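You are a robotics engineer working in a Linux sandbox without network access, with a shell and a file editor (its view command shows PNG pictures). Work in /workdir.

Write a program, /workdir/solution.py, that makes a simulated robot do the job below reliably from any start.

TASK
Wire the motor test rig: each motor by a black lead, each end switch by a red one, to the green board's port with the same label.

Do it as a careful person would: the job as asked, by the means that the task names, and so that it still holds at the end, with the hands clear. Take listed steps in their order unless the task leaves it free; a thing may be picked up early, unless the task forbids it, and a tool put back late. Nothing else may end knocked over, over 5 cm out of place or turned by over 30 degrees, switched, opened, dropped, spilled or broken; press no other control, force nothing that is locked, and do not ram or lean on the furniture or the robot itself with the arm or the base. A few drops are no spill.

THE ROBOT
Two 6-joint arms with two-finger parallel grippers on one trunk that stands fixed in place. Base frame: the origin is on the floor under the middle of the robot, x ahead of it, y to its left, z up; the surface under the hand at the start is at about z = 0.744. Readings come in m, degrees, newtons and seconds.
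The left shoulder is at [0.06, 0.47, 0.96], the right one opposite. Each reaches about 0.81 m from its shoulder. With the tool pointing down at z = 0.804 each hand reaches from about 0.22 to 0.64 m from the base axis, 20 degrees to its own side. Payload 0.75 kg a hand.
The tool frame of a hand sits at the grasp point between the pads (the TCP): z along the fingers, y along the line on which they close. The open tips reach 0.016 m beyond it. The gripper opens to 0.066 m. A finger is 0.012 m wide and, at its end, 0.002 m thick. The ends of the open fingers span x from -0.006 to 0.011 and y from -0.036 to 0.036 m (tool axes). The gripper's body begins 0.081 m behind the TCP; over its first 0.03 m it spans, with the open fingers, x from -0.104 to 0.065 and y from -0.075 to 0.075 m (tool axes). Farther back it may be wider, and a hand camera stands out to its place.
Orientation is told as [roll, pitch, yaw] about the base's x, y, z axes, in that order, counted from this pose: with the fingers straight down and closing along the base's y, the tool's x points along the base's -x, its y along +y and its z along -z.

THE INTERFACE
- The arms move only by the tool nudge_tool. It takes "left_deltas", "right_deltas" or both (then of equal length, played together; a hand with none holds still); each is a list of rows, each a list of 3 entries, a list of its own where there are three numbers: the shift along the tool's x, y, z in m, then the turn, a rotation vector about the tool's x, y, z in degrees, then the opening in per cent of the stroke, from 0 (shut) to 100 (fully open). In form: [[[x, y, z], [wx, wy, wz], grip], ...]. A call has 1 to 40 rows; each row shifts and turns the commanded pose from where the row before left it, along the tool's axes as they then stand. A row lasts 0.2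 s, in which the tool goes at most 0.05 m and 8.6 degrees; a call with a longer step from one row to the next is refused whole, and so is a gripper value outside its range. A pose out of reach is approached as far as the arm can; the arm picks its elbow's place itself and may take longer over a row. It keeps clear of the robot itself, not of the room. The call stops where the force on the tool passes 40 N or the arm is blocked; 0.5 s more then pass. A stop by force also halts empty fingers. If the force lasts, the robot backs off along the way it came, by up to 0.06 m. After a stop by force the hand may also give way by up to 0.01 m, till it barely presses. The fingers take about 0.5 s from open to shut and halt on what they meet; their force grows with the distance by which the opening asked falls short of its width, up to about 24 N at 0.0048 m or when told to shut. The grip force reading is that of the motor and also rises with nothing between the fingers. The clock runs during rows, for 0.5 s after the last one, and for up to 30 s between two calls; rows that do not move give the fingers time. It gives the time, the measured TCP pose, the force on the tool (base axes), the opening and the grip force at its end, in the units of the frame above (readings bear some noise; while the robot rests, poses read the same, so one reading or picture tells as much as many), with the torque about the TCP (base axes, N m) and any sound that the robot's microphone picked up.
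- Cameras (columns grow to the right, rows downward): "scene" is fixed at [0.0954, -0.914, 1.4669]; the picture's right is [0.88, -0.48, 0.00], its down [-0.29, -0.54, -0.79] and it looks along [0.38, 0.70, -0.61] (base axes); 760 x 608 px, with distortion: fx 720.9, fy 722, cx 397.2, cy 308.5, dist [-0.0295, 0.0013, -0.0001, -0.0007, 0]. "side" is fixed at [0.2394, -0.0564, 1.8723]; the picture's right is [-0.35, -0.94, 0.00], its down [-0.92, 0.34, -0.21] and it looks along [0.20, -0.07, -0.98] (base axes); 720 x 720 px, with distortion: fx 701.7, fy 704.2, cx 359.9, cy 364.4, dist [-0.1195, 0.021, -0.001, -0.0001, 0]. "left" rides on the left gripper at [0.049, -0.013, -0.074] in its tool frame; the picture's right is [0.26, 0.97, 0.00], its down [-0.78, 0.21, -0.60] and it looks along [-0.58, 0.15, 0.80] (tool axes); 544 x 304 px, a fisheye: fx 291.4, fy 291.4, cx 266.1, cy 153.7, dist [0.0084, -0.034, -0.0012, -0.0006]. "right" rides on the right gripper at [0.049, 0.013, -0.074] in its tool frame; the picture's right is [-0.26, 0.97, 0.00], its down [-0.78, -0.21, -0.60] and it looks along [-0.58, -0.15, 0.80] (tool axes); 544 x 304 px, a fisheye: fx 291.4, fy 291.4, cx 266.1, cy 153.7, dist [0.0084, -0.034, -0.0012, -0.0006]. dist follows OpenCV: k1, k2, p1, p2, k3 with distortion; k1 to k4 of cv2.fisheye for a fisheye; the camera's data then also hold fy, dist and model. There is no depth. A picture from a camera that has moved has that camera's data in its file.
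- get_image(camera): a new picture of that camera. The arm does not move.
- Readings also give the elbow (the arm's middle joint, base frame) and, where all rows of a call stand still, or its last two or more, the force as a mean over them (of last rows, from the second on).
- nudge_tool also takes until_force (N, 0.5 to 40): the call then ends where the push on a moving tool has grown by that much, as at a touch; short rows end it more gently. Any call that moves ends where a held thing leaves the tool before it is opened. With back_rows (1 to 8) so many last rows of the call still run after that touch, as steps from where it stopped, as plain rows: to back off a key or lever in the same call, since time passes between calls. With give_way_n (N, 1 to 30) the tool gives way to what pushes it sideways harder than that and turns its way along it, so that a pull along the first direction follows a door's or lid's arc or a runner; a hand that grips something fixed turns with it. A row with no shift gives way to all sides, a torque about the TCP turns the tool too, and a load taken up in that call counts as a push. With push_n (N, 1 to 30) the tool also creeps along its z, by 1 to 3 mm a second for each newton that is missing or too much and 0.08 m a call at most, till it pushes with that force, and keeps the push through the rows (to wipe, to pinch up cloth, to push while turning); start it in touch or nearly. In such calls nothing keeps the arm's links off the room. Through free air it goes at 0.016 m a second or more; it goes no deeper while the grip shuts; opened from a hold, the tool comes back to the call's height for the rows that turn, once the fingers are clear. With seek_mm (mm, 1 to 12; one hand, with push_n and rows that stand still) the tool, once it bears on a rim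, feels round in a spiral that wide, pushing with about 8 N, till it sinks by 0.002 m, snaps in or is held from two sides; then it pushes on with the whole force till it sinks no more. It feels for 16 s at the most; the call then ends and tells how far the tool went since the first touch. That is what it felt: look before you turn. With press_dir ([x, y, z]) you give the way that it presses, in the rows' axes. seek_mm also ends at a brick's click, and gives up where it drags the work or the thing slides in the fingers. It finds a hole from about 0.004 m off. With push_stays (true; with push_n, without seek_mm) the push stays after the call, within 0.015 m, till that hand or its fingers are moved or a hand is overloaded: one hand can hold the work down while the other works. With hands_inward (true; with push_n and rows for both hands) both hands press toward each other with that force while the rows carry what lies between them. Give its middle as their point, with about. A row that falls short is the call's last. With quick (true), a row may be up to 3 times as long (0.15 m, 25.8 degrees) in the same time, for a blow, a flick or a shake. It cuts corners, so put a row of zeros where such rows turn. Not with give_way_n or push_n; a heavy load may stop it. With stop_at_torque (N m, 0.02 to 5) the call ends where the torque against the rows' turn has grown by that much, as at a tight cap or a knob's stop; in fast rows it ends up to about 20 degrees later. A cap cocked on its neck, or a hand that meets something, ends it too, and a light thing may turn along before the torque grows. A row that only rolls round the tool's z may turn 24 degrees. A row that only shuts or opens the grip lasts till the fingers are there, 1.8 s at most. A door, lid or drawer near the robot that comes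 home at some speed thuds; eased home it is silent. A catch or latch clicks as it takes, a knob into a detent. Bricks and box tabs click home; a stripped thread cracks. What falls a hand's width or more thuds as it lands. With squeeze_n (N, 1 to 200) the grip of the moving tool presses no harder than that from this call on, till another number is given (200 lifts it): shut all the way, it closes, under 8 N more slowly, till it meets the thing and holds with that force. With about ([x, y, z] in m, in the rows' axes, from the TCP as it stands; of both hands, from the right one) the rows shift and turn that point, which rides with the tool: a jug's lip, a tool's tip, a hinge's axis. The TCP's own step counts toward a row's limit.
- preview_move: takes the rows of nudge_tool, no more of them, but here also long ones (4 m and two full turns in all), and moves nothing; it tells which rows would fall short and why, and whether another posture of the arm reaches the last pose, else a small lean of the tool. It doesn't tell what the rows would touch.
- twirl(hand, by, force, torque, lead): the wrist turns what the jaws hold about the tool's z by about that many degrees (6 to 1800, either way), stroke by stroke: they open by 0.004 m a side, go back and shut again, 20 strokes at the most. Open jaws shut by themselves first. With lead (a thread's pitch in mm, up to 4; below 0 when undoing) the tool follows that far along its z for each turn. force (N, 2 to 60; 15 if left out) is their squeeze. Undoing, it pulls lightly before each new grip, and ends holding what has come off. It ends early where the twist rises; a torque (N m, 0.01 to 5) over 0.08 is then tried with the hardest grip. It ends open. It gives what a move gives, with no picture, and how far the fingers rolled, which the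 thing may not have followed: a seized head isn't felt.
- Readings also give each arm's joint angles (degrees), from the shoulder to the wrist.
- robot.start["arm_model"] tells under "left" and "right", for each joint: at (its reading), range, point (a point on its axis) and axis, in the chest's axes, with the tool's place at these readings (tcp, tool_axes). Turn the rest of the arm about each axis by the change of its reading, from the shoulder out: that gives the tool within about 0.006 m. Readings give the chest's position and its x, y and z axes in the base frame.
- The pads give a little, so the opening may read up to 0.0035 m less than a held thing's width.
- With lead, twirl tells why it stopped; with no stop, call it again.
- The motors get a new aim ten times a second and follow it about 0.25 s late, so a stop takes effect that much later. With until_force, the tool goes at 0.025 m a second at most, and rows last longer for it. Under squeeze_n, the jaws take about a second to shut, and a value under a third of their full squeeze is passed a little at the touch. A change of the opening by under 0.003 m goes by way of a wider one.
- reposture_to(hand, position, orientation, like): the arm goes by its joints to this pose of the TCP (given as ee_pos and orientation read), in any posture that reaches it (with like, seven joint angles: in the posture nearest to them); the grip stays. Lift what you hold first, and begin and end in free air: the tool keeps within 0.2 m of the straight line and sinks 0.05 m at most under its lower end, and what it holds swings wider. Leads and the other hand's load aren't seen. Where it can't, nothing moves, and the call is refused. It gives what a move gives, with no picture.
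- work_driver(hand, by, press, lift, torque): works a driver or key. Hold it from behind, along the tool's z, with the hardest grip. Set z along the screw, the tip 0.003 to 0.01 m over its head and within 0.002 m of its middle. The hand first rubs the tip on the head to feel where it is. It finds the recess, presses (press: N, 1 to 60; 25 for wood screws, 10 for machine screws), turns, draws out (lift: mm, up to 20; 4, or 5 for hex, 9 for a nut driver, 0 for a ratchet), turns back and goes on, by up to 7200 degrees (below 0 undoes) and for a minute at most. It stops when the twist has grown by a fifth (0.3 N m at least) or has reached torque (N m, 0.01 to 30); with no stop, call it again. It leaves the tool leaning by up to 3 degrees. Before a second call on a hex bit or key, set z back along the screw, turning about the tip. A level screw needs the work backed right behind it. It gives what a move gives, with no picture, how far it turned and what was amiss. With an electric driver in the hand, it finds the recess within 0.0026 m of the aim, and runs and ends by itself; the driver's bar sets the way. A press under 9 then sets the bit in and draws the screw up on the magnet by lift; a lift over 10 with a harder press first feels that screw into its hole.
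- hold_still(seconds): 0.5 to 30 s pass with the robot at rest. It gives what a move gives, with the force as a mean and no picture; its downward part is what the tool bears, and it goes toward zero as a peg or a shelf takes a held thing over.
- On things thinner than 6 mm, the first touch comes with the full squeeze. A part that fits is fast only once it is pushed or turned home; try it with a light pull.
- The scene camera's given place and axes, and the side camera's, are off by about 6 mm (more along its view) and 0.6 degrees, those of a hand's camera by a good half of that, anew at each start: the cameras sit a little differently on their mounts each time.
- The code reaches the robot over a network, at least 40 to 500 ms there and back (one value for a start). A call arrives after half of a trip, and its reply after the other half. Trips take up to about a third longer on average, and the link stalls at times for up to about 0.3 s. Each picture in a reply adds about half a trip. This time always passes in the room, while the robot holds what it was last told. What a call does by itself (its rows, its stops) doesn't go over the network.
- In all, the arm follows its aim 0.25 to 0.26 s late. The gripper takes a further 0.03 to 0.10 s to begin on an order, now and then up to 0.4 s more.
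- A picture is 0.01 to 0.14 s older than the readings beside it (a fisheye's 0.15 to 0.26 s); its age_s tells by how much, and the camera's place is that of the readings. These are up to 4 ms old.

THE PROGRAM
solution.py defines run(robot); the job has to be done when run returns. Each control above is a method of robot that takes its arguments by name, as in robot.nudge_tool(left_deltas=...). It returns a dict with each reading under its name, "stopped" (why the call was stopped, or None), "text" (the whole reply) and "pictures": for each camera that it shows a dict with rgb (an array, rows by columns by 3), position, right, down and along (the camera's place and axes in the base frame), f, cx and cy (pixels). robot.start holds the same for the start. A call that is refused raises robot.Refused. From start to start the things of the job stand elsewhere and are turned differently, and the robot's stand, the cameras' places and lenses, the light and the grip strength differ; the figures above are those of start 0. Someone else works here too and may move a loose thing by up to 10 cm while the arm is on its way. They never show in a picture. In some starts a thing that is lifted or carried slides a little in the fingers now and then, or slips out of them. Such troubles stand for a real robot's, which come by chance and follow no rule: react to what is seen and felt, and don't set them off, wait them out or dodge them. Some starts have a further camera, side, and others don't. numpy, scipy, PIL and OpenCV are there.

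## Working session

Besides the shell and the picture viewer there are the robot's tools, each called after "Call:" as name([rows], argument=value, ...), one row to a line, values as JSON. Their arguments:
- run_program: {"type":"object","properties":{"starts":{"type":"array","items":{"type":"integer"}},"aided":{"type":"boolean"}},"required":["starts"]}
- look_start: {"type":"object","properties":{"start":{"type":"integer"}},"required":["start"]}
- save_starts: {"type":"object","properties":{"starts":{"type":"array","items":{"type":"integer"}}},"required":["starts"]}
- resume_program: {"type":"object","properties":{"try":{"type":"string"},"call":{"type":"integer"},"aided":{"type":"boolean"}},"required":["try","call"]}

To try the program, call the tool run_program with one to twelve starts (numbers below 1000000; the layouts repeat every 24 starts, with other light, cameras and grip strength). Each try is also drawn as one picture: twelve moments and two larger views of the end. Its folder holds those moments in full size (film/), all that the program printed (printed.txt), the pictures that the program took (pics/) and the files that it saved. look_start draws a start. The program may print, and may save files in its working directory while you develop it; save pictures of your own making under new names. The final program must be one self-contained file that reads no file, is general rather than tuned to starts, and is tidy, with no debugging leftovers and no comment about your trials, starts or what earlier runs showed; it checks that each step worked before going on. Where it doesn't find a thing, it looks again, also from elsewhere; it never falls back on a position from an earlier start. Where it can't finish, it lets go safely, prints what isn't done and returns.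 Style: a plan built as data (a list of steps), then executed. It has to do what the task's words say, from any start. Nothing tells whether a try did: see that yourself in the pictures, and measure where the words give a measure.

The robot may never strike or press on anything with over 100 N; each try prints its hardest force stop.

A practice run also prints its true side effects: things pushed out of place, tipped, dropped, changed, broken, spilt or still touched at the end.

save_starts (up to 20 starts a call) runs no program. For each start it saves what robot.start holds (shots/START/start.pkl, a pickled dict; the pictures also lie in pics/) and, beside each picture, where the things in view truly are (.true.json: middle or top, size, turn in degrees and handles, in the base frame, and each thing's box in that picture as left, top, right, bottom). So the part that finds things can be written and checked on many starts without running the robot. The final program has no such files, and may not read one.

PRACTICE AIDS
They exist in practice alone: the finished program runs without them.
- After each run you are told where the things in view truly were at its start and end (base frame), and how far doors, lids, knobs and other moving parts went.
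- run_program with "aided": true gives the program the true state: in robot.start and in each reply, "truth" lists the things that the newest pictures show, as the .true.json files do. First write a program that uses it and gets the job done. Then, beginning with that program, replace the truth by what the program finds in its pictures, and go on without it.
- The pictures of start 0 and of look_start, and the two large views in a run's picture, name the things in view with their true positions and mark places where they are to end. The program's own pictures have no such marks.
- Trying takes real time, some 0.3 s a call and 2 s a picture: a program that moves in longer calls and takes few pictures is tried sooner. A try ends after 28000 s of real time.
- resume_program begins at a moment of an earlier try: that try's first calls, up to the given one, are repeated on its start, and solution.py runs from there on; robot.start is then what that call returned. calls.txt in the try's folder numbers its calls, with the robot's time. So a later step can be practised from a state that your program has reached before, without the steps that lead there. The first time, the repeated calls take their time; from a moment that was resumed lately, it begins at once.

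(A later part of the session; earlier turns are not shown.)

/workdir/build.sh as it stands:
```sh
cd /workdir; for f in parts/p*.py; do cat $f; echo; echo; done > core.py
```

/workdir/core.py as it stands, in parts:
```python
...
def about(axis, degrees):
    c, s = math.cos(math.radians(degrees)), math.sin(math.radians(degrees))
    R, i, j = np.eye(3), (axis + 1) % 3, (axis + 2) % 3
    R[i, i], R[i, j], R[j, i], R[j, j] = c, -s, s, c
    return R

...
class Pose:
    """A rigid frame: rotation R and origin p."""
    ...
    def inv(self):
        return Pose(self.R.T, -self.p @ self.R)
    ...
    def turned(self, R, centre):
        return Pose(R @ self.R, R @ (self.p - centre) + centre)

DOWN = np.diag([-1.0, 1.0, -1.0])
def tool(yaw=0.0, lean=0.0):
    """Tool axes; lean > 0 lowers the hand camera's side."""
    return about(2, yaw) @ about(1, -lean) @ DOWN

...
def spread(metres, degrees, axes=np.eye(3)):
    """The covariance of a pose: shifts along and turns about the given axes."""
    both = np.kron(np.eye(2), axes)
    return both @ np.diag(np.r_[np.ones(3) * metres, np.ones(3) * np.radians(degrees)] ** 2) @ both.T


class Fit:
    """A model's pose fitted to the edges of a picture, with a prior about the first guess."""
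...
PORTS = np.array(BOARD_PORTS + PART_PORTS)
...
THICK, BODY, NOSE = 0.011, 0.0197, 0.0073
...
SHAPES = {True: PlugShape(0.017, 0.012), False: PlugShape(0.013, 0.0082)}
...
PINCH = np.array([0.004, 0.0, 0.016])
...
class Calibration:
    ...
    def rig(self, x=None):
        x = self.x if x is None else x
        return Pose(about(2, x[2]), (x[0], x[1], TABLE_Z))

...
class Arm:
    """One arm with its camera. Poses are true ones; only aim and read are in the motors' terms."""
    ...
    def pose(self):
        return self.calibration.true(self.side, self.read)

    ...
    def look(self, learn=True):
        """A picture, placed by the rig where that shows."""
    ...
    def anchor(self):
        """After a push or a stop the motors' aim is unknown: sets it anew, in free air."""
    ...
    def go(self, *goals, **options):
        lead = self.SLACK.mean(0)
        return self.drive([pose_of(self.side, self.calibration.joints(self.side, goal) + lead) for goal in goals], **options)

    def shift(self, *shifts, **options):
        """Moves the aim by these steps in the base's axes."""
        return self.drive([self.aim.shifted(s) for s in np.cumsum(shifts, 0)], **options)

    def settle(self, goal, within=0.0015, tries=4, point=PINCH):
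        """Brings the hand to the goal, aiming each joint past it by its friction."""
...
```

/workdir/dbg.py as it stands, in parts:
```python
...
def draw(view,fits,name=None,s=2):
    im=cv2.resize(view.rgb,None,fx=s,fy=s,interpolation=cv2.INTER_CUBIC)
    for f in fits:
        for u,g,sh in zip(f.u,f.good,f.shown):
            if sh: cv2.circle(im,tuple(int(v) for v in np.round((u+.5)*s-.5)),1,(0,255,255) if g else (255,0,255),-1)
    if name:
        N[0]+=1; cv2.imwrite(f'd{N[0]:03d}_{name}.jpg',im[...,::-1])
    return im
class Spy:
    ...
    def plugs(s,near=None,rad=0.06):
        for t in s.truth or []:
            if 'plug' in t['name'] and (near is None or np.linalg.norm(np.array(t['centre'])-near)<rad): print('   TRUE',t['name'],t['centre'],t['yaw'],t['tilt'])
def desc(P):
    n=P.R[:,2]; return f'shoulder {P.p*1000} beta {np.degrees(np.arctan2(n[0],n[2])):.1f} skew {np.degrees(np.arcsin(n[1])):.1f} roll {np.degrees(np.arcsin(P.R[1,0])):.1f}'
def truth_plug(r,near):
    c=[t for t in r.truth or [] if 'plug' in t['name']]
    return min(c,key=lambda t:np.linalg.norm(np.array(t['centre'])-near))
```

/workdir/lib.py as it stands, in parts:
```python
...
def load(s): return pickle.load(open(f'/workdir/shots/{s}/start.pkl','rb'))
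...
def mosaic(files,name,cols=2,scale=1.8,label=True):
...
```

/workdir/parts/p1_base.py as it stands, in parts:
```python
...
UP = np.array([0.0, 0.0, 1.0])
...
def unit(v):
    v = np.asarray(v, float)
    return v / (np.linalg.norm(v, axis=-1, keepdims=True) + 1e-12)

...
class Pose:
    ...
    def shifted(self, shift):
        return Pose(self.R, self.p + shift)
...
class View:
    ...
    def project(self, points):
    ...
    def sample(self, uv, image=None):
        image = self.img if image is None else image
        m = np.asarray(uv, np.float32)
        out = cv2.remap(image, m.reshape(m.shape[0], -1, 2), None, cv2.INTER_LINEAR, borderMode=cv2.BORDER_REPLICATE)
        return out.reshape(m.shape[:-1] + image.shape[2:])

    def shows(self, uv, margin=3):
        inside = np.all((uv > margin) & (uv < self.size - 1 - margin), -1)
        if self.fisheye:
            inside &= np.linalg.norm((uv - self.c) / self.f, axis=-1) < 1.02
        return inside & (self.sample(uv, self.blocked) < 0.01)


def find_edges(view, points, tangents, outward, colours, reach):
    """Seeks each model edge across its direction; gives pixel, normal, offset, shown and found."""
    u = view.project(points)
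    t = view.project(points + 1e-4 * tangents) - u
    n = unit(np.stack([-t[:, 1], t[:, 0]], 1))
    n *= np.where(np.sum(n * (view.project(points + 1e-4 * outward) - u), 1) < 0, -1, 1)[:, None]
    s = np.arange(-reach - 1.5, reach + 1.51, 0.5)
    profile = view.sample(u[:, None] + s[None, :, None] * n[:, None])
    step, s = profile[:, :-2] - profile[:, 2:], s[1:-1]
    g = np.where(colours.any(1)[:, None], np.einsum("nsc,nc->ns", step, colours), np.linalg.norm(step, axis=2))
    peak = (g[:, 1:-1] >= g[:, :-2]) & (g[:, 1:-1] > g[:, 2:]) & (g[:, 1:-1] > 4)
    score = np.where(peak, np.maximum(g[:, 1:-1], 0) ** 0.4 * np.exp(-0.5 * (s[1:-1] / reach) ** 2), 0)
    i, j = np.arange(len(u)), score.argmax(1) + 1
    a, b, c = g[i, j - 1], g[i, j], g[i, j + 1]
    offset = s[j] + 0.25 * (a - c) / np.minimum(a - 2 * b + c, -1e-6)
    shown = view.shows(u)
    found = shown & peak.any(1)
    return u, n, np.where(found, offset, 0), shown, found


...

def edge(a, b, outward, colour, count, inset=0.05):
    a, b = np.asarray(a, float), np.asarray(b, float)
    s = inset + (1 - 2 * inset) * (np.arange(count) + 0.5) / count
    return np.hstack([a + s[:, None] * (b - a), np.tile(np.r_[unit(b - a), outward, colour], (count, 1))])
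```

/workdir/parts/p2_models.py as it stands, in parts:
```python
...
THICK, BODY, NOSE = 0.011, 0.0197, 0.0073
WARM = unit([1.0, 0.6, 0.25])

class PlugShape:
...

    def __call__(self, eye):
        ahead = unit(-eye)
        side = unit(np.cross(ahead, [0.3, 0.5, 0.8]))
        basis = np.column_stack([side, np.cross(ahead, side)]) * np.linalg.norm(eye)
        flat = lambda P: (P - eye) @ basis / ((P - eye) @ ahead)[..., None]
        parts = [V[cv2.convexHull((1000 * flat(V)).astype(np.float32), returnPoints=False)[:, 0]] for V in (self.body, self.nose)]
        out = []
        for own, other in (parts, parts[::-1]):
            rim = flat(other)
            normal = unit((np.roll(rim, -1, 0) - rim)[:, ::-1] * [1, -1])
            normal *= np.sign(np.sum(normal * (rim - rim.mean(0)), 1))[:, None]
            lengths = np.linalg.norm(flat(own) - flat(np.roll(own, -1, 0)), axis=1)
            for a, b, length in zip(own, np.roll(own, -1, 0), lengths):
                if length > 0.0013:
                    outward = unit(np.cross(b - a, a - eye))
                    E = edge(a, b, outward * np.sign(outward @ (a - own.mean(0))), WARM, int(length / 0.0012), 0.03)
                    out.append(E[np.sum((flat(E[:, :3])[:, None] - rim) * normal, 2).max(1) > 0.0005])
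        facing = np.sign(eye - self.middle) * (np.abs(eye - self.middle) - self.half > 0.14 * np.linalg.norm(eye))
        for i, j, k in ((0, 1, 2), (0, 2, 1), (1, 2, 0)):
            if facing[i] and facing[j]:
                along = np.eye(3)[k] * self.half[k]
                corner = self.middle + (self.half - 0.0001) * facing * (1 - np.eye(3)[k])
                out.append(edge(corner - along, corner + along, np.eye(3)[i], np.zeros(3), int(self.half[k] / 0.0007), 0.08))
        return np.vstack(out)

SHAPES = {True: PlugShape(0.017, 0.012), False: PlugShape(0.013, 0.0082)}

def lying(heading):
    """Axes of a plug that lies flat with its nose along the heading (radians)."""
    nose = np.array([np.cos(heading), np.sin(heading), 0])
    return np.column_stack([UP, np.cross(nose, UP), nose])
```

View /workdir/v/m.png

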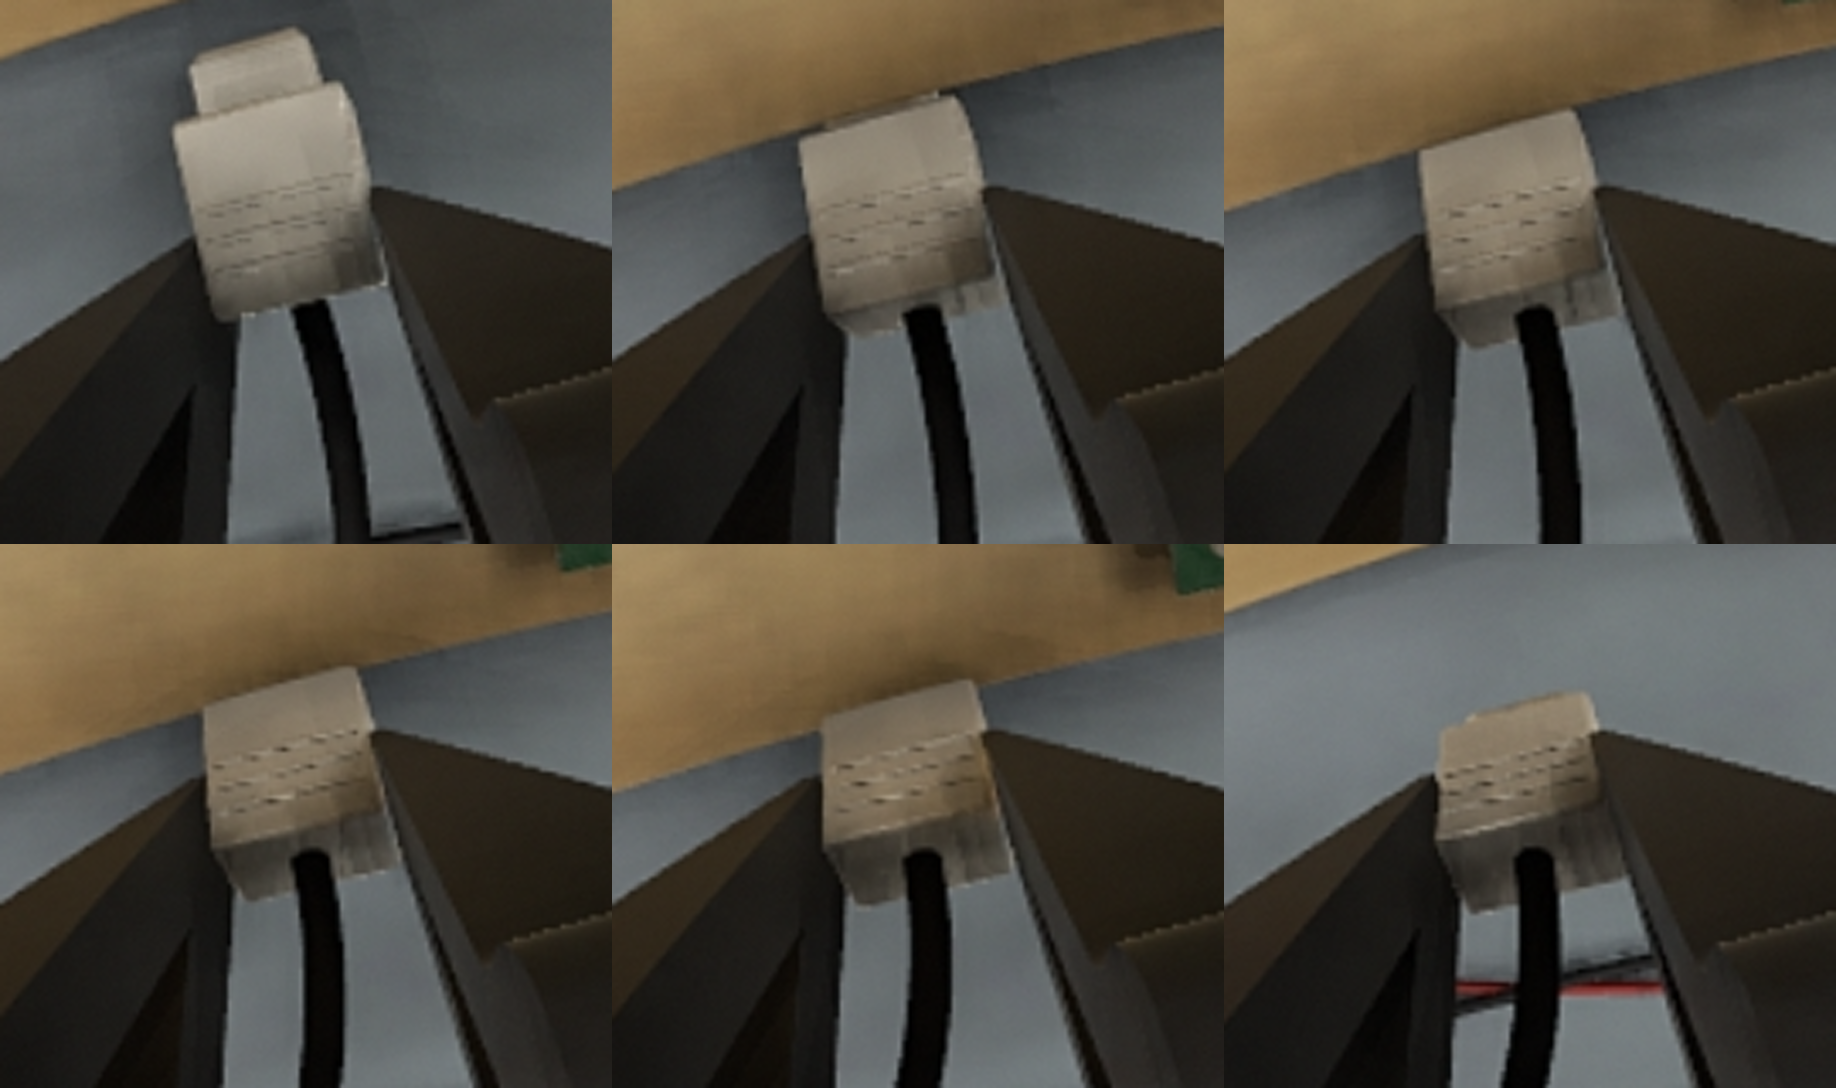

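```bash
cd /workdir; cat > t1.py <<'E'
from dbg import *
from lib import mosaic
import core
L=pickle.load(open('runs/013_start0/log.pkl','rb'))+pickle.load(open('runs/012_start0/log.pkl','rb'))[::2]
cal,mount,aim,held=pickle.load(open('/workdir/st1.pkl','rb'))
ims=[]
def model(eye):
    E=SHAPES[True](eye).copy(); E[:,9:]=0; return E
for i,(t,v,tr) in enumerate(L):
    lean=np.degrees(np.arcsin(v.tool.R[0,2])); beta=lean+tr['tilt']*(-1 if 7<=i<=10 else 1)
    v.blocked*=0
    out=[]
    for d in (-12,0,12):
        P=v.tool@held.turned(about(1,beta+d-63),PINCH)
        f=Fit(v,model,P,spread([0.0015,0.0003,0.0015],[1,8,1],v.tool.R),(8,6,5,3,2,2),v.tool(PINCH))
        h=v.tool.inv@f.pose; out.append(f"b{np.degrees(np.arctan2(h.R[0,2],h.R[2,2])):.1f} {f.share:.2f}")
        if d==0: f0=f
    print(t,f'{beta:.1f}',out,'pinch',f0.pose.inv(v.tool(PINCH))*1000,'err',(f0.pose([0,0,-0.0062])-tr['centre'])*1000)
    ims.append(draw(v,[f0],None,4)[120:760,680:1400])
mosaic([ims[i] for i in (0,4,5,6,7,10)],'m',cols=3,scale=0.85)
E
python t1.py
```

```text
over 62.3 ['b60.7 0.89', 'b63.2 0.88', 'b63.8 0.88'] pinch [ -0.4   0.4 -15.3] err [ 1.6 -5.  -1.7]
touch 61.7 ['b60.8 0.89', 'b61.6 0.89', 'b64.2 0.89'] pinch [ -1.1   0.3 -15.2] err [ 1.6 -4.3 -1.1]
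corner 61.9 ['b57.7 0.69', 'b64.1 0.89', 'b65.0 0.89'] pinch [ -0.2   0.4 -15.3] err [ 2.4 -5.  -1.3]
piv 57.6 ['b59.7 0.72', 'b60.7 0.71', 'b62.3 0.72'] pinch [ -0.1   0.4 -15. ] err [ 2.  -4.  -1.7]
piv 43.5 ['b23.7 0.59', 'b44.2 0.70', 'b50.9 0.56'] pinch [  0.6   0.4 -14.1] err [ 2.1 -4.1 -1.4]
piv 34.5 ['b17.4 0.61', 'b27.5 0.52', 'b45.6 0.57'] pinch [  0.4   0.4 -16.6] err [ 2.  -4.3 -3.6]
piv 26.5 ['b13.2 0.61', 'b17.8 0.54', 'b43.3 0.48'] pinch [  0.7   0.4 -15.8] err [ 1.8 -4.5 -3.2]
piv 18.4 ['b1.3 0.61', 'b16.2 0.38', 'b26.4 0.35'] pinch [  0.9   0.4 -16. ] err [ 1.2 -4.6 -4. ]
piv 12.5 ['b-2.9 0.57', 'b10.9 0.44', 'b21.8 0.40'] pinch [ -0.5   0.6 -16.2] err [-0.6 -4.7 -3.9]
hard 11.5 ['b-3.0 0.59', 'b5.0 0.37', 'b20.5 0.32'] pinch [ -0.3   0.6 -15.2] err [ 0.2 -5.  -2.7]
up 11.6 ['b-7.5 0.60', 'b12.9 0.34', 'b15.9 0.36'] pinch [ -1.2   0.7 -15.5] err [-3.1 -4.5 -3.1]
over 62.4 ['b60.8 0.78', 'b61.8 0.83', 'b62.6 0.78'] pinch [ -0.4   0.4 -15.3] err [ 2.1 -4.9 -1.4]
piv 63.0 ['b60.9 0.84', 'b62.5 0.83', 'b63.3 0.88'] pinch [ -0.5   0.4 -15.1] err [ 1.8 -4.9 -1.4]
piv 63.0 ['b60.0 0.97', 'b64.4 0.97', 'b65.2 0.97'] pinch [ -0.5   0.4 -15. ] err [ 1.  -4.4 -0.5]
hard 63.2 ['b60.6 0.86', 'b65.5 0.92', 'b66.6 0.92'] pinch [ -0.2   0.4 -15. ] err [ 1.3 -5.5 -1.8]
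```

View /workdir/v/m.png

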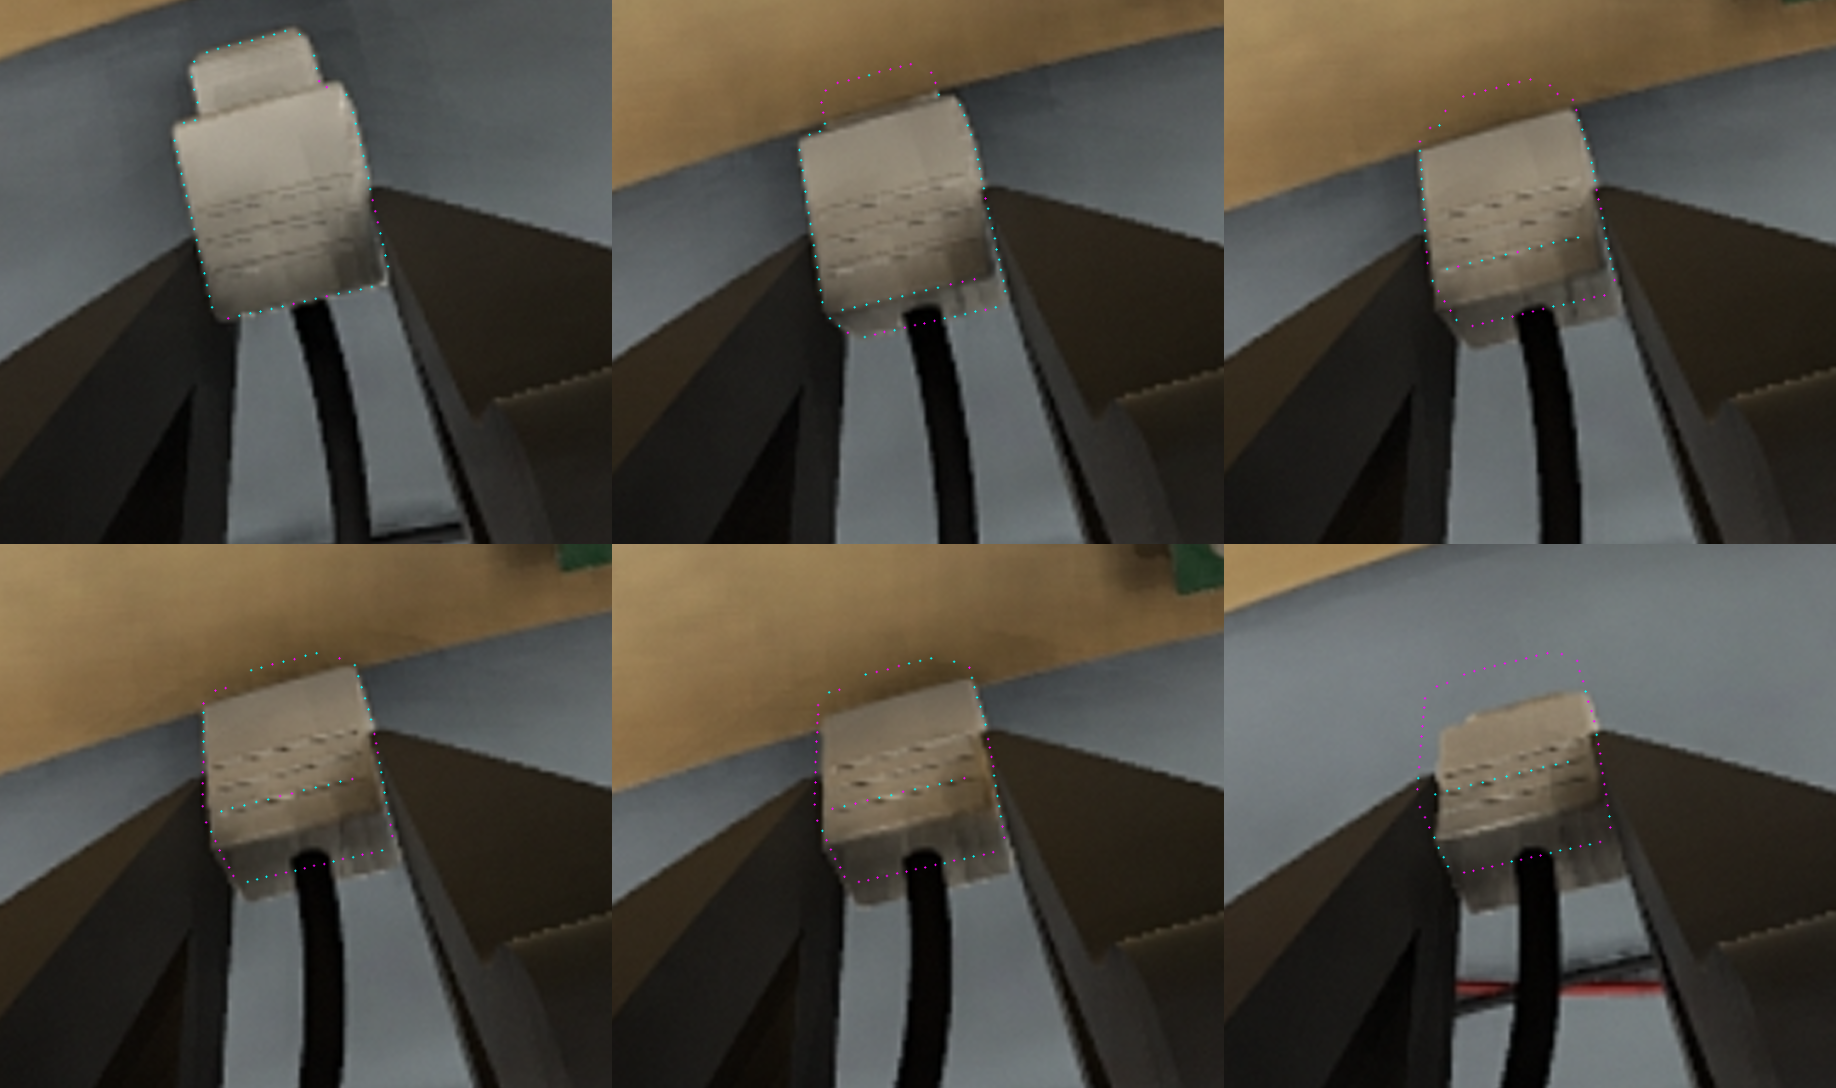

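```bash
cd /workdir; python - <<'E'
s=open('parts/p1_base.py').read()
s=s.replace('''def edge(a, b,''','''def edge_scores(view, model, pose, shifts):
    """How well the model's edges show in the picture, for each shift of its pose (0 to 1)."""
    E = model(pose.inv(view.pose.p))
    P = pose(E[:, :3])
    _, n = across(view, P, E[:, 3:6] @ pose.R.T, E[:, 6:9] @ pose.R.T)
    u = view.project(P + shifts[:, None])
    step = view.sample(u - 1.2 * n) - view.sample(u + 1.2 * n)
    g = np.where(E[:, 9:12].any(1), np.einsum("snc,nc->sn", step, E[:, 9:12]), np.linalg.norm(step, axis=2))
    return np.where(view.shows(u), np.maximum(g, 0) / (np.abs(g) + 18), 0.3).mean(1)


def edge(a, b,''')
s=s.replace('''def find_edges(view, points, tangents, outward, colours, reach):
    """Seeks each model edge across its direction; gives pixel, normal, offset, shown and found."""
    u = view.project(points)
    t = view.project(points + 1e-4 * tangents) - u
    n = unit(np.stack([-t[:, 1], t[:, 0]], 1))
    n *= np.where(np.sum(n * (view.project(points + 1e-4 * outward) - u), 1) < 0, -1, 1)[:, None]
''','''def across(view, points, tangents, outward):
    """The pixels of edge points and their outward normals in the picture."""
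    u = view.project(points)
    t = view.project(points + 1e-4 * tangents) - u
    n = unit(np.stack([-t[:, 1], t[:, 0]], 1))
    return u, n * np.where(np.sum(n * (view.project(points + 1e-4 * outward) - u), 1) < 0, -1, 1)[:, None]


def find_edges(view, points, tangents, outward, colours, reach):
    """Seeks each model edge across its direction; gives pixel, normal, offset, shown and found."""
    u, n = across(view, points, tangents, outward)
''')
open('parts/p1_base.py','w').write(s)
s=open('parts/p2_models.py').read()
i=s.index('    def __call__(self, eye):'); j=s.index('SHAPES = ')
s=s[:i]+'''    def __call__(self, eye):
        ahead = unit(-eye)
        side = unit(np.cross(ahead, [0.3, 0.5, 0.8]))
        basis = np.column_stack([side, np.cross(ahead, side)]) * np.linalg.norm(eye)
        flat = lambda P: (P - eye) @ basis / ((P - eye) @ ahead)[..., None]
        body, nose = [V[cv2.convexHull((1000 * flat(V)).astype(np.float32), returnPoints=False)[:, 0]] for V in (self.body, self.nose)]

        def beyond(part, E):
            rim = flat(part)
            normal = unit((np.roll(rim, -1, 0) - rim)[:, ::-1] * [1, -1])
            normal *= np.sign(np.sum(normal * (rim - rim.mean(0)), 1))[:, None]
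            return E[np.sum((flat(E[:, :3])[:, None] - rim) * normal, 2).max(1) > 0.0005]

        out = []
        for own, other in ((body, nose), (nose, body)):
            lengths = np.linalg.norm(flat(own) - flat(np.roll(own, -1, 0)), axis=1)
            for a, b, length in zip(own, np.roll(own, -1, 0), lengths):
                if length > 0.0013:
                    outward = unit(np.cross(b - a, a - eye))
                    colour = WARM * (max(a[2], b[2]) > -BODY / 2)
                    E = edge(a, b, outward * np.sign(outward @ (a - own.mean(0))), colour, int(length / 0.0012), 0.03)
                    out.append(beyond(other, E) if own is nose or eye[2] > 0 else E)
        facing = np.sign(eye - self.middle) * (np.abs(eye - self.middle) - self.half > 0.14 * np.linalg.norm(eye))
        for i, j, k in ((0, 1, 2), (0, 2, 1), (1, 2, 0)):
            if facing[i] and facing[j]:
                along = np.eye(3)[k] * self.half[k]
                corner = self.middle + (self.half - 0.0001) * facing * (1 - np.eye(3)[k])
                out.append(edge(corner - along, corner + along, np.eye(3)[i], np.zeros(3), int(self.half[k] / 0.0007), 0.08))
        root, near = np.array([0, 0, -BODY]), unit(eye * [1, 1, 0])
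        for s in (1, -1):
            side = s * np.cross(near, UP)
            E = edge(root + side * LEAD_RADIUS, root + side * LEAD_RADIUS - 0.005 * UP, side, DARKER, 5)
            out.append(E if eye[2] < -BODY else beyond(body, E))
        if eye[2] < -BODY:
            out.append(edge(*(root + LEAD_RADIUS * (0.95 * near + s * 0.5 * side) for s in (1, -1)), near, DARKER, 8))
        return np.vstack(out)

'''+s[j:]
s=s.replace('WARM = unit([1.0, 0.6, 0.25])','LEAD_RADIUS = 0.0017\nWARM, DARKER = unit([1.0, 0.6, 0.25]), -unit([0.2, 1.0, 1.0])')
s+='''
def plug_in_hand(view, wide, guess, shift, swings):
    """Seeks the held plug round a guess (tool frame), slid by up to shift and swung by the given angles."""
    steps = np.arange(-shift, shift + 1e-4, 0.0006)
    shifts = np.array([(x, 0, z) for x in steps for z in steps]) @ view.tool.R.T
    found = []
    for swing in swings:
        pose = view.tool @ guess.turned(about(1, swing), PINCH)
        scores = edge_scores(view, SHAPES[wide], pose, shifts)
        found.append((scores.max(), pose.shifted(shifts[scores.argmax()])))
    fits = [Fit(view, SHAPES[wide], pose, spread([0.001, 0.0004, 0.001], [1.5, 4, 1.5], view.tool.R), (3, 2, 2), view.tool(PINCH))
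            for _, pose in sorted(found, key=lambda f: -f[0])[:3]]
    for fit in fits:
        fit.score = edge_scores(view, SHAPES[wide], fit.pose, np.zeros((1, 3)))[0]
    return max(fits, key=lambda fit: fit.score)
'''
open('parts/p2_models.py','w').write(s)
E
sh build.sh; cat > t1.py <<'E'
from dbg import *
from lib import mosaic
L=pickle.load(open('runs/013_start0/log.pkl','rb'))+pickle.load(open('runs/012_start0/log.pkl','rb'))[::2]
cal,mount,aim,held=pickle.load(open('/workdir/st1.pkl','rb'))
ims=[]
for i,(t,v,tr) in enumerate(L):
    lean=np.degrees(np.arcsin(v.tool.R[0,2])); beta=lean+tr['tilt']*(-1 if 7<=i<=10 else 1)
    v.blocked*=0; t0=time.time()
    f=plug_in_hand(v,True,held,0.006,range(-64,20,4)); h=v.tool.inv@f.pose
    print(t,f'{beta:.1f}',desc(h),f'{f.share:.2f} {f.score:.2f}','pinch',f.pose.inv(v.tool(PINCH))*1000,'err',(f.pose([0,0,-0.0062])-tr['centre'])*1000,round(time.time()-t0,1))
    ims.append(draw(v,[f],None,4)[120:760,680:1400])
mosaic([ims[i] for i in (0,4,5,6,7,10)],'m',cols=3,scale=0.7)
E
python t1.py
```

```text
over 62.3 shoulder [17.7 -0.3 23.3] beta 66.4 skew 1.3 roll -0.9 0.85 0.77 pinch [  1.2   0.6 -15.4] err [ 2.3 -5.2 -2.7] 0.7
touch 61.7 shoulder [17.8 -0.2 23.1] beta 67.1 skew 1.4 roll -0.9 0.85 0.79 pinch [  1.2   0.6 -15.5] err [ 2.4 -4.5 -2.3] 0.7
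corner 61.9 shoulder [16.8 -0.4 23.9] beta 59.9 skew 0.5 roll -0.6 0.76 0.75 pinch [  0.3   0.5 -15.1] err [ 3.5 -5.2 -1.9] 0.7
piv 57.6 shoulder [16.7 -0.3 24.1] beta 61.3 skew 0.8 roll -1.1 0.69 0.69 pinch [  1.    0.5 -15. ] err [ 2.8 -4.2 -2.3] 0.7
piv 43.5 shoulder [13.1 -0.5 27.4] beta 45.5 skew 0.5 roll -0.7 0.70 0.63 pinch [  1.8   0.6 -14.4] err [ 2.9 -4.2 -2. ] 0.7
piv 34.5 shoulder [10.4 -0.5 28.7] beta 34.5 skew -0.0 roll -0.6 0.73 0.64 pinch [  1.9   0.5 -14.1] err [ 2.7 -4.4 -1.3] 0.7
piv 26.5 shoulder [ 7.9 -0.6 30.1] beta 27.0 skew -0.4 roll -0.6 0.75 0.65 pinch [  2.9   0.6 -14.4] err [ 2.6 -4.6 -2. ] 0.7
piv 18.4 shoulder [ 5.4 -0.7 31.5] beta 20.0 skew -0.2 roll -0.3 0.72 0.63 pinch [  4.    0.7 -15. ] err [ 3.6 -5.  -3. ] 0.7
piv 12.5 shoulder [ 3.3 -0.8 31.4] beta 12.2 skew -0.7 roll -0.4 0.67 0.65 pinch [  4.    0.6 -14.9] err [ 3.4 -5.  -2. ] 0.7
hard 11.5 shoulder [ 2.7 -0.8 31.7] beta 11.0 skew -0.7 roll -0.2 0.63 0.63 pinch [  4.2   0.7 -15.1] err [ 3.7 -5.3 -2.1] 0.8
up 11.6 shoulder [ 3.  -0.8 31.7] beta 12.0 skew -0.5 roll 0.0 0.61 0.56 pinch [  4.3   0.7 -15.1] err [ 2.4 -4.7 -2. ] 0.8
over 62.4 shoulder [17.7 -0.2 22.9] beta 62.1 skew 0.7 roll -0.4 0.78 0.65 pinch [ -0.3   0.3 -15.3] err [ 2.1 -4.8 -1.4] 0.7
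piv 63.0 shoulder [17.3 -0.4 23.2] beta 62.6 skew 0.3 roll -0.7 0.76 0.74 pinch [  0.2   0.4 -15.1] err [ 2.4 -5.  -1.6] 0.8
piv 63.0 shoulder [17.6 -0.2 22.3] beta 65.4 skew 0.8 roll -0.1 0.93 0.78 pinch [  0.1   0.4 -15. ] err [ 1.4 -4.5 -0.8] 0.7
hard 63.2 shoulder [17.6 -0.3 22.8] beta 66.4 skew 0.9 roll -0.4 0.84 0.78 pinch [  0.8   0.5 -15.1] err [ 1.8 -5.6 -2.6] 0.8
```

View /workdir/v/m.png

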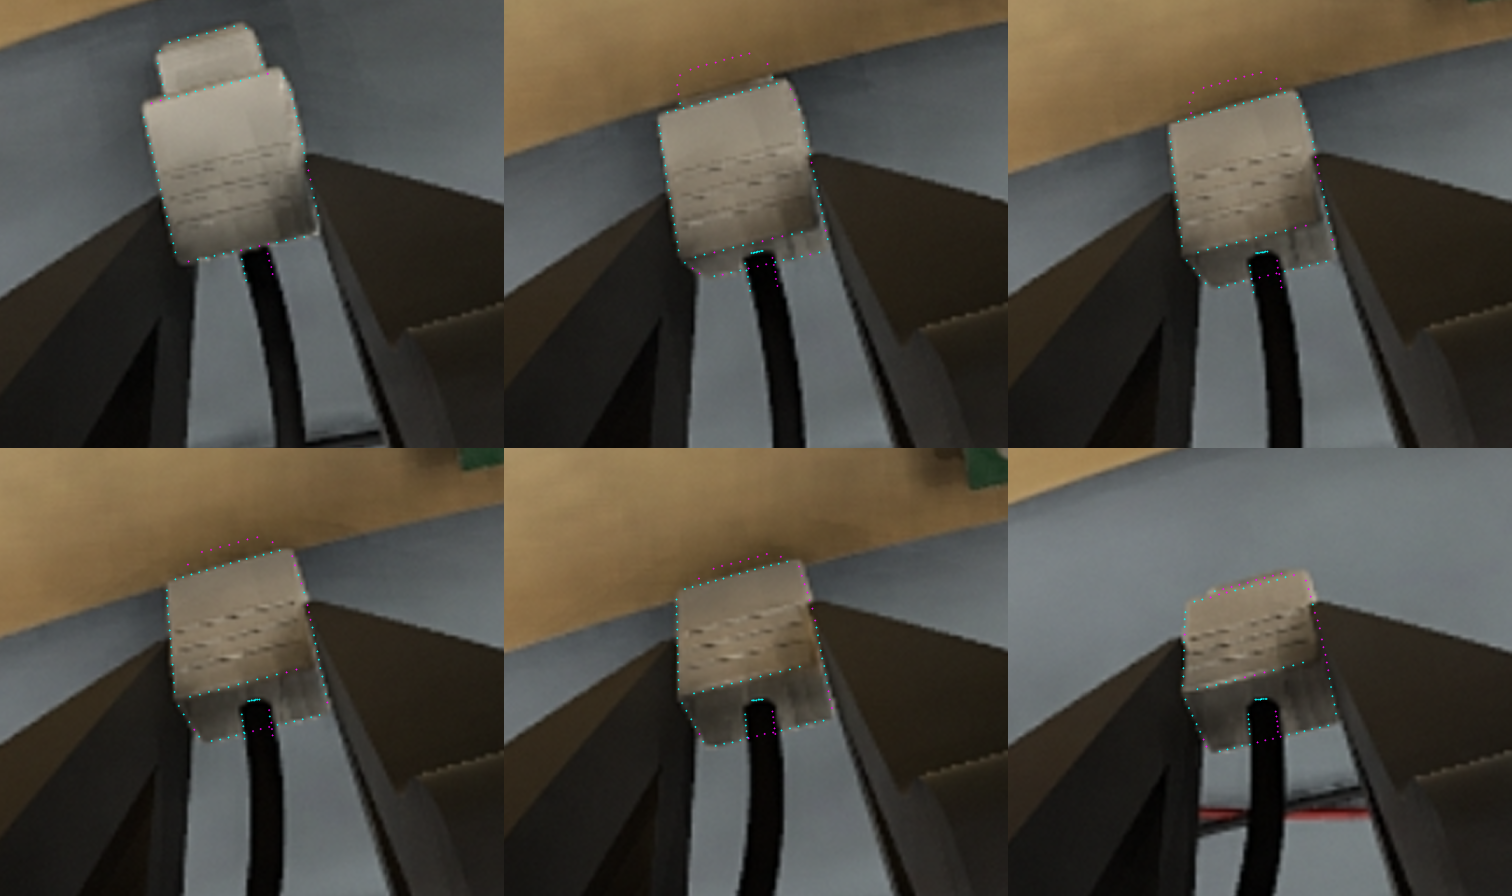

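```bash
cd /workdir; cat > solution.py <<'E'
import sys; sys.path.insert(0,'/workdir')
from dbg import *
def run(robot):
    r=Spy(robot); cal,mount,aim,held=pickle.load(open('/workdir/st1.pkl','rb')); a=Arm(r,'right',cal); a.mount=mount; a.grip=0; a.anchor()
    log=[]; held=Pose(about(1,12),[0.003,-0.0008,0.0315])
    port=Pose(DOWN,PORTS[2])
    def see(tag):
        nonlocal held
        v=a.look(learn=False); v.blocked*=0; f=plug_in_hand(v,True,held,0.003,(-4,0,4)); held=v.tool.inv@f.pose
        P=(cal.rig()@port).inv@f.pose
        print(tag,v.rig and (v.rig.count,v.rig.moved[:3]*1000),desc(held),'tip in port',P([0,0,NOSE])*1000); r.plugs(a.read.p,0.05); log.append((tag,v,truth_plug(r,a.read.p))); draw(v,[f,v.rig] if v.rig else [f],tag)
    at=lambda h:cal.rig()@port@Pose(p=[0,0,-NOSE-h])@held.inv
    a.go(at(0.05),at(0.02),rest=1); see('over')
    a.settle(at(0.006)); see('near')
    down=lambda:(a.aim.R.T@-UP).tolist()
    a.go(rest=5,push_n=14,seek_mm=4,press_dir=down()); print({k:v for k,v in a.reply.items() if not k.startswith(('left','right','chest','truth','text'))}, a.reply['text'][-600:]); see('seek')
    a.shift([0,0,0.012],step=0.004,rest=2); see('pull')
    a.shift([0,0,-0.008],step=0.004,rest=1)
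    a.go(gap=0.026,rest=3); see('open')
    a.shift([-0.008,0,0.04],[0,0,0.08],rest=1); a.look()
    a.anchor(); a.go(Pose(tool(),[0.3,-0.35,1.05]),gap=0.066); a.look()
    r.get_image(camera='scene'); r.get_image(camera='side')
    pickle.dump(log,open('log.pkl','wb'))
E
```

```text
(no output)
```

Call:
resume_program(try="013_start0", call=44, aided=true)

```text
start 0: the program ran to its end; ended at 74 s after 20 calls; force stops 0; side effects: none; picture: runs/014_start0/film.png
truly, at the start (base frame, m): motor lead middle [0.453, 0.029, 0.744]; motor plug middle [0.409, 0.202, 0.746], turned 13.0 degrees; motor plug middle [0.492, -0.145, 0.745], turned 10.0 degrees; motor lead middle [0.462, -0.369, 0.743]; motor plug middle [0.451, -0.191, 0.745], turned 3.0 degrees; motor plug middle [0.473, -0.547, 0.745], turned 3.0 degrees; motor lead middle [0.59, -0.06, 0.743]; motor plug middle [0.584, 0.118, 0.745], turned 2.0 degrees; motor plug middle [0.597, -0.239, 0.745], turned 2.0 degrees; motor lead middle [0.541, -0.415, 0.744]; motor plug middle [0.535, -0.236, 0.746], turned 2.0 degrees; motor plug middle [0.542, -0.593, 0.745], turned 1.0 degrees; switch lead middle [0.441, 0.094, 0.743]; switch plug middle [0.45, 0.256, 0.745], turned -1.0 degrees; switch plug middle [0.441, -0.068, 0.745], turned 3.0 degrees; switch lead middle [0.548, -0.298, 0.743]
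truly, at the end (base frame, m): motor lead middle [0.453, 0.029, 0.744]; motor plug middle [0.409, 0.202, 0.746], turned 13.0 degrees; motor plug middle [0.492, -0.145, 0.745], turned 10.0 degrees; motor lead middle [0.423, -0.3, 0.751]; motor plug middle [0.306, -0.196, 0.773], turned 87.0 degrees; motor plug middle [0.448, -0.463, 0.745], turned -7.0 degrees; motor lead middle [0.59, -0.06, 0.743]; motor plug middle [0.584, 0.118, 0.745], turned 2.0 degrees; motor plug middle [0.597, -0.239, 0.745], turned 2.0 degrees; motor lead middle [0.541, -0.415, 0.744]; motor plug middle [0.535, -0.236, 0.746], turned 2.0 degrees; motor plug middle [0.542, -0.593, 0.745], turned 1.0 degrees; switch lead middle [0.441, 0.094, 0.743]; switch plug middle [0.45, 0.256, 0.745], turned -1.0 degrees; switch plug middle [0.441, -0.068, 0.745], turned 3.0 degrees; switch lead middle [0.548, -0.298, 0.743]
[0.22477858504055415, -0.025696148689154534, 0.9740709910728845]} [0.2907, -0.2006, 0.7973] [1.7, -13.4, -1.0] F [-1.8, -1.2, 5.0] op 0.0159 24.1 t 62.0 stopped in row 5 (right hand): it sank and bears again, or is held from two sides; the commanded pose is now the measured one {'the right tool went since the first touch': [-0.0015, -0.0032, -0.0068], 'heard': 'snap', 'stopped in row 5 (right hand)': 'it sank and bears again, or is held from two sides; the commanded pose is now the measured one'}
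{'stopped': 'stopped in row 5 (right hand): it sank and bears again, or is held from two sides; the commanded pose is now the measured one', 't': 62.0, 'the right tool went since the first touch': [-0.0015, -0.0032, -0.0068], 'heard': 'snap', 'stopped in row 5 (right hand)': 'it sank and bears again, or is held from two sides; the commanded pose is now the measured one', 'pictures': {}} t_mean force: [0.27, -0.62, 7.94]
right_moment: [0.04, -0.11, -0.02]
right_opening: 0.0159
right_grip_force: 24.1
right_joint angles: [55.1, 16.4, 0.0, 126.6, -20.7, 29.7, 73.2]
right_elbow: [0.1412, -0.353, 1.2293]
right joints allow a turn about the tool's z of: [100.0, -250.0]
the right tool went since the first touch: [-0.0015, -0.0032, -0.0068]
chest position: [-0.0001, -0.0, 0.9599]
chest axes: [[1.0, 0.0, 0.0001], [0.0, 1.0, 0.0], [-0.0001, 0.0, 1.0]]
heard: snap
stopped in row 5 (right hand): it sank and bears again, or is held from two sides; the commanded pose is now the measured one
seek (274, array([-0.2,  0.3,  0. ])) shoulder [ 2.3 -0.5 32.3] beta 12.3 skew 0.8 roll -0.8 tip in port [-4.1  0.  10. ]
   TRUE motor plug [0.295, -0.2, 0.774] 90.0 1
 #9 r 6  [0.2903, -0.2022, 0.8054] [1.3, -13.0, -1.0] F [0.3, 1.0, -2.4] op 0.0159 23.8 t 64.4  {'heard': 'pop'}
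pull (303, array([-0.2,  0.3,  0.2])) shoulder [ 3.9 -0.4 31.1] beta 15.0 skew 0.5 roll -0.8 tip in port [-1.6 -1.8  1.2]
   TRUE motor plug [0.295, -0.202, 0.782] 90.0 1
 #11 r 4  [0.2917, -0.1993, 0.8038] [2.0, -13.4, -1.0] F [0.5, 0.5, 1.7] op 0.0159 24.2 t 66.3  
 #12 r 3  [0.2914, -0.2, 0.8025] [1.9, -13.3, -1.0] F [-1.0, -0.1, 1.0] op 0.026 0.0 t 67.8  
open (315, array([-0.4,  0.4,  0. ])) shoulder [ 2.7 -0.2 28.1] beta 19.6 skew -0.2 roll -1.8 tip in port [-2.5  1.   0.7]
   TRUE motor plug [0.306, -0.196, 0.773] 87.0 91
 #14 r 5  [0.2828, -0.2061, 0.9151] [0.7, -12.8, -1.2] F [0.3, -0.9, -2.0] op 0.026 0.1 t 70.0  
 #17 r 5  [0.297, -0.3445, 1.0473] [1.6, 1.4, 1.5] F [-0.3, 0.3, -1.2] op 0.066 0.1 t 73.0
```

```bash
cd /workdir; head -12 runs/014_start0/printed.txt | cut -c1-220; python -c "
from lib import *
import glob
fs=sorted(glob.glob('runs/014_start0/d0*.jpg'))[:4]
mosaic(fs,'m',cols=2,scale=0.85)"
```

```text
 #2 r 6  [0.2913, -0.1984, 0.83] [1.7, -11.0, -0.5] F [0.0, -0.2, 1.4] op 0.0159 24.2 t 49.4  
over (382, array([-0.2,  0.3, -0.1])) shoulder [ 3.5 -0.3 31. ] beta 13.2 skew 0.4 roll -0.2 tip in port [ -1.8   1.8 -23.5]
   TRUE motor plug [0.296, -0.198, 0.806] 90.0 1
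 #4 r 3  [0.292, -0.2018, 0.8131] [0.6, -11.9, -0.5] F [0.0, 0.6, 0.5] op 0.0159 23.9 t 51.2  
 #5 r 2  [0.2901, -0.2012, 0.8132] [0.3, -12.2, -0.6] F [-1.4, -0.8, -0.2] op 0.0159 23.9 t 52.3  
near (350, array([-0. ,  1.4,  0. ])) shoulder [ 3.9 -0.3 31.7] beta 16.1 skew 1.0 roll -0.6 tip in port [-1.1 -1.6 -6. ]
   TRUE motor plug [0.295, -0.2, 0.79] 90.0 1
 #7 r 5 {'push_n': 14, 'seek_mm': 4, 'press_dir': [0.22477858504055415, -0.025696148689154534, 0.9740709910728845]} [0.2907, -0.2006, 0.7973] [1.7, -13.4, -1.0] F [-1.8, -1.2, 5.0] op 0.0159 24.1 t 62.0 stopped in row 5 
{'stopped': 'stopped in row 5 (right hand): it sank and bears again, or is held from two sides; the commanded pose is now the measured one', 't': 62.0, 'the right tool went since the first touch': [-0.0015, -0.0032, -0.0
right_moment: [0.04, -0.11, -0.02]
right_opening: 0.0159
right_grip_force: 24.1
```

View /workdir/v/m.png

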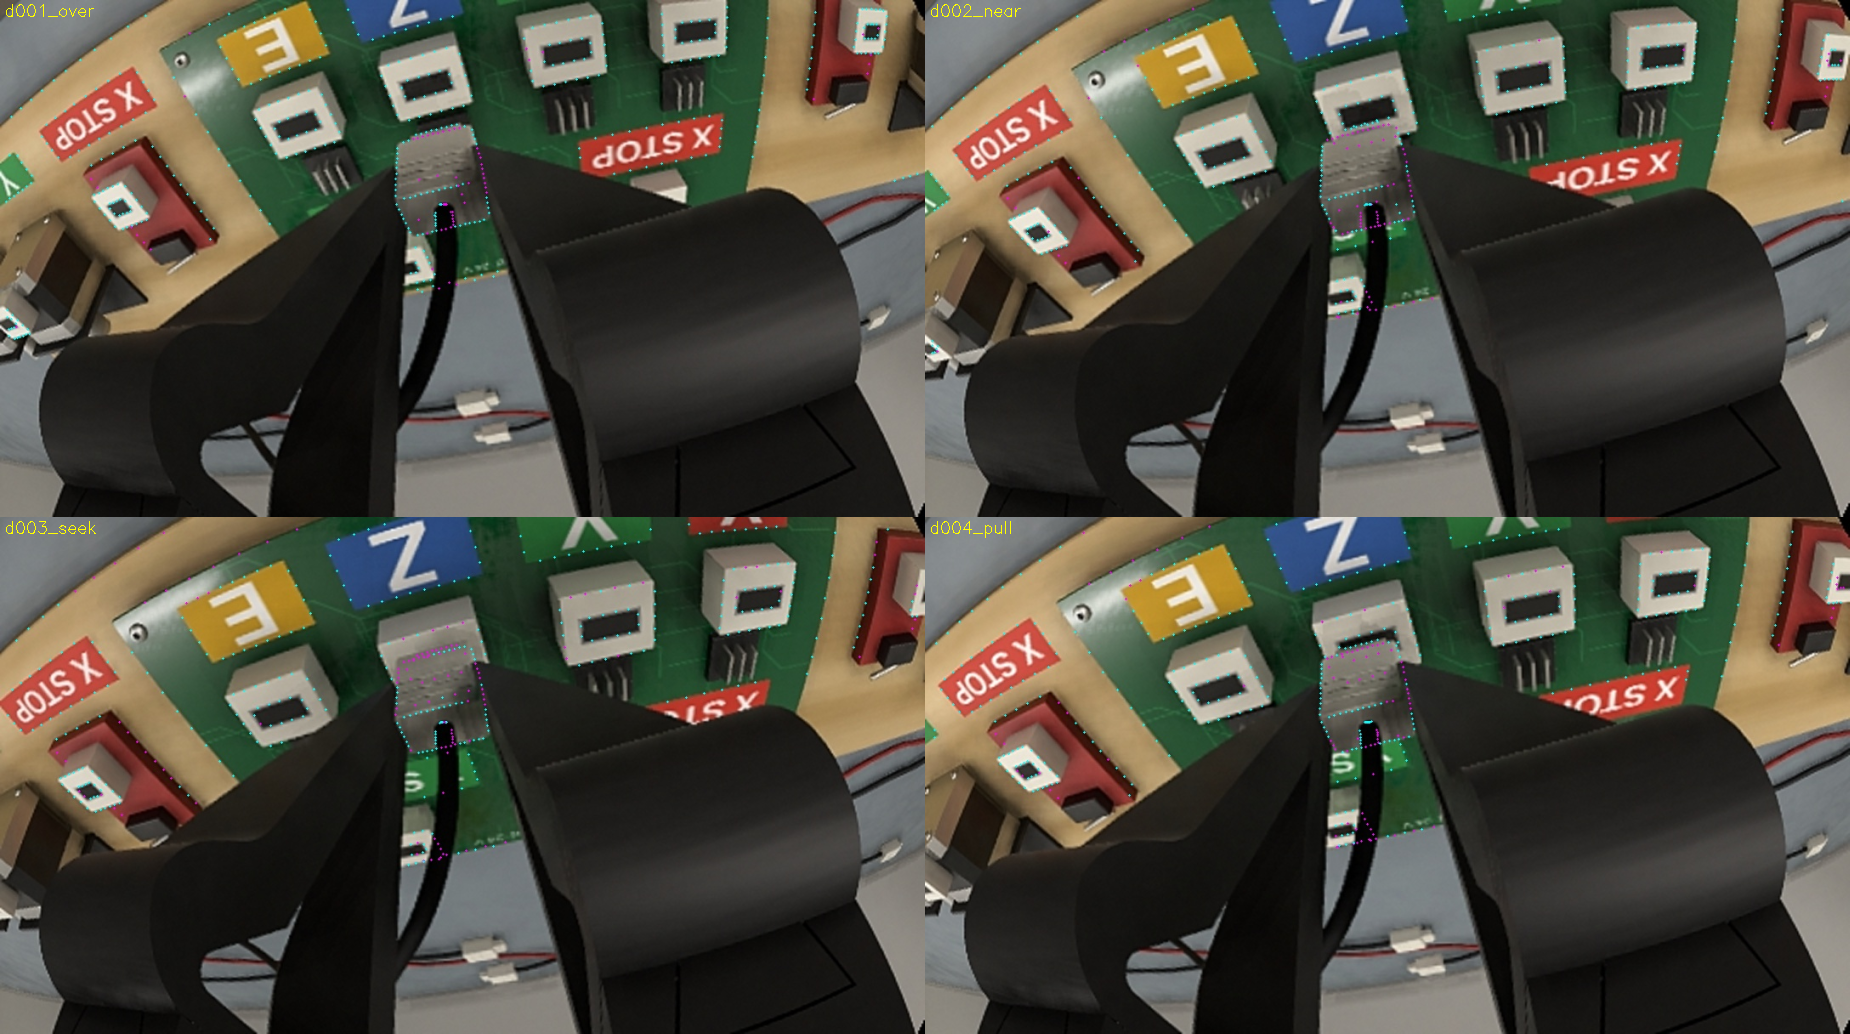

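```bash
cd /workdir; cat > t1.py <<'E'
from dbg import *
from lib import mosaic
L=pickle.load(open('runs/014_start0/log.pkl','rb'))
cal,mount,aim,held=pickle.load(open('/workdir/st1.pkl','rb'))
t,v,tr=L[2]
P=cal.rig()@Pose(DOWN,PORTS[2]); print(desc(v.tool.inv@P))
class F: pass
E=SHAPES[True](P.inv(v.pose.p)); f=F(); f.u=v.project(P(E[:,:3])); f.good=f.shown=np.ones(len(E),bool)
g=lambda im:(255*(im/255.)**0.7).astype(np.uint8)
L2=pickle.load(open('runs/013_start0/log.pkl','rb'))
mosaic([g(draw(v,[f],None,8)[8*60:8*150,8*215:8*305]),g(draw(v,[],None,8)[8*60:8*150,8*215:8*305]),g(draw(L2[0][1],[],None,6)[6*25:6*145,6*200:6*310])],'m',cols=3,scale=0.9)
E
python t1.py
```

```text
shoulder [ 5.3 -0.3 28.7] beta 14.7 skew -0.9 roll -0.2
```

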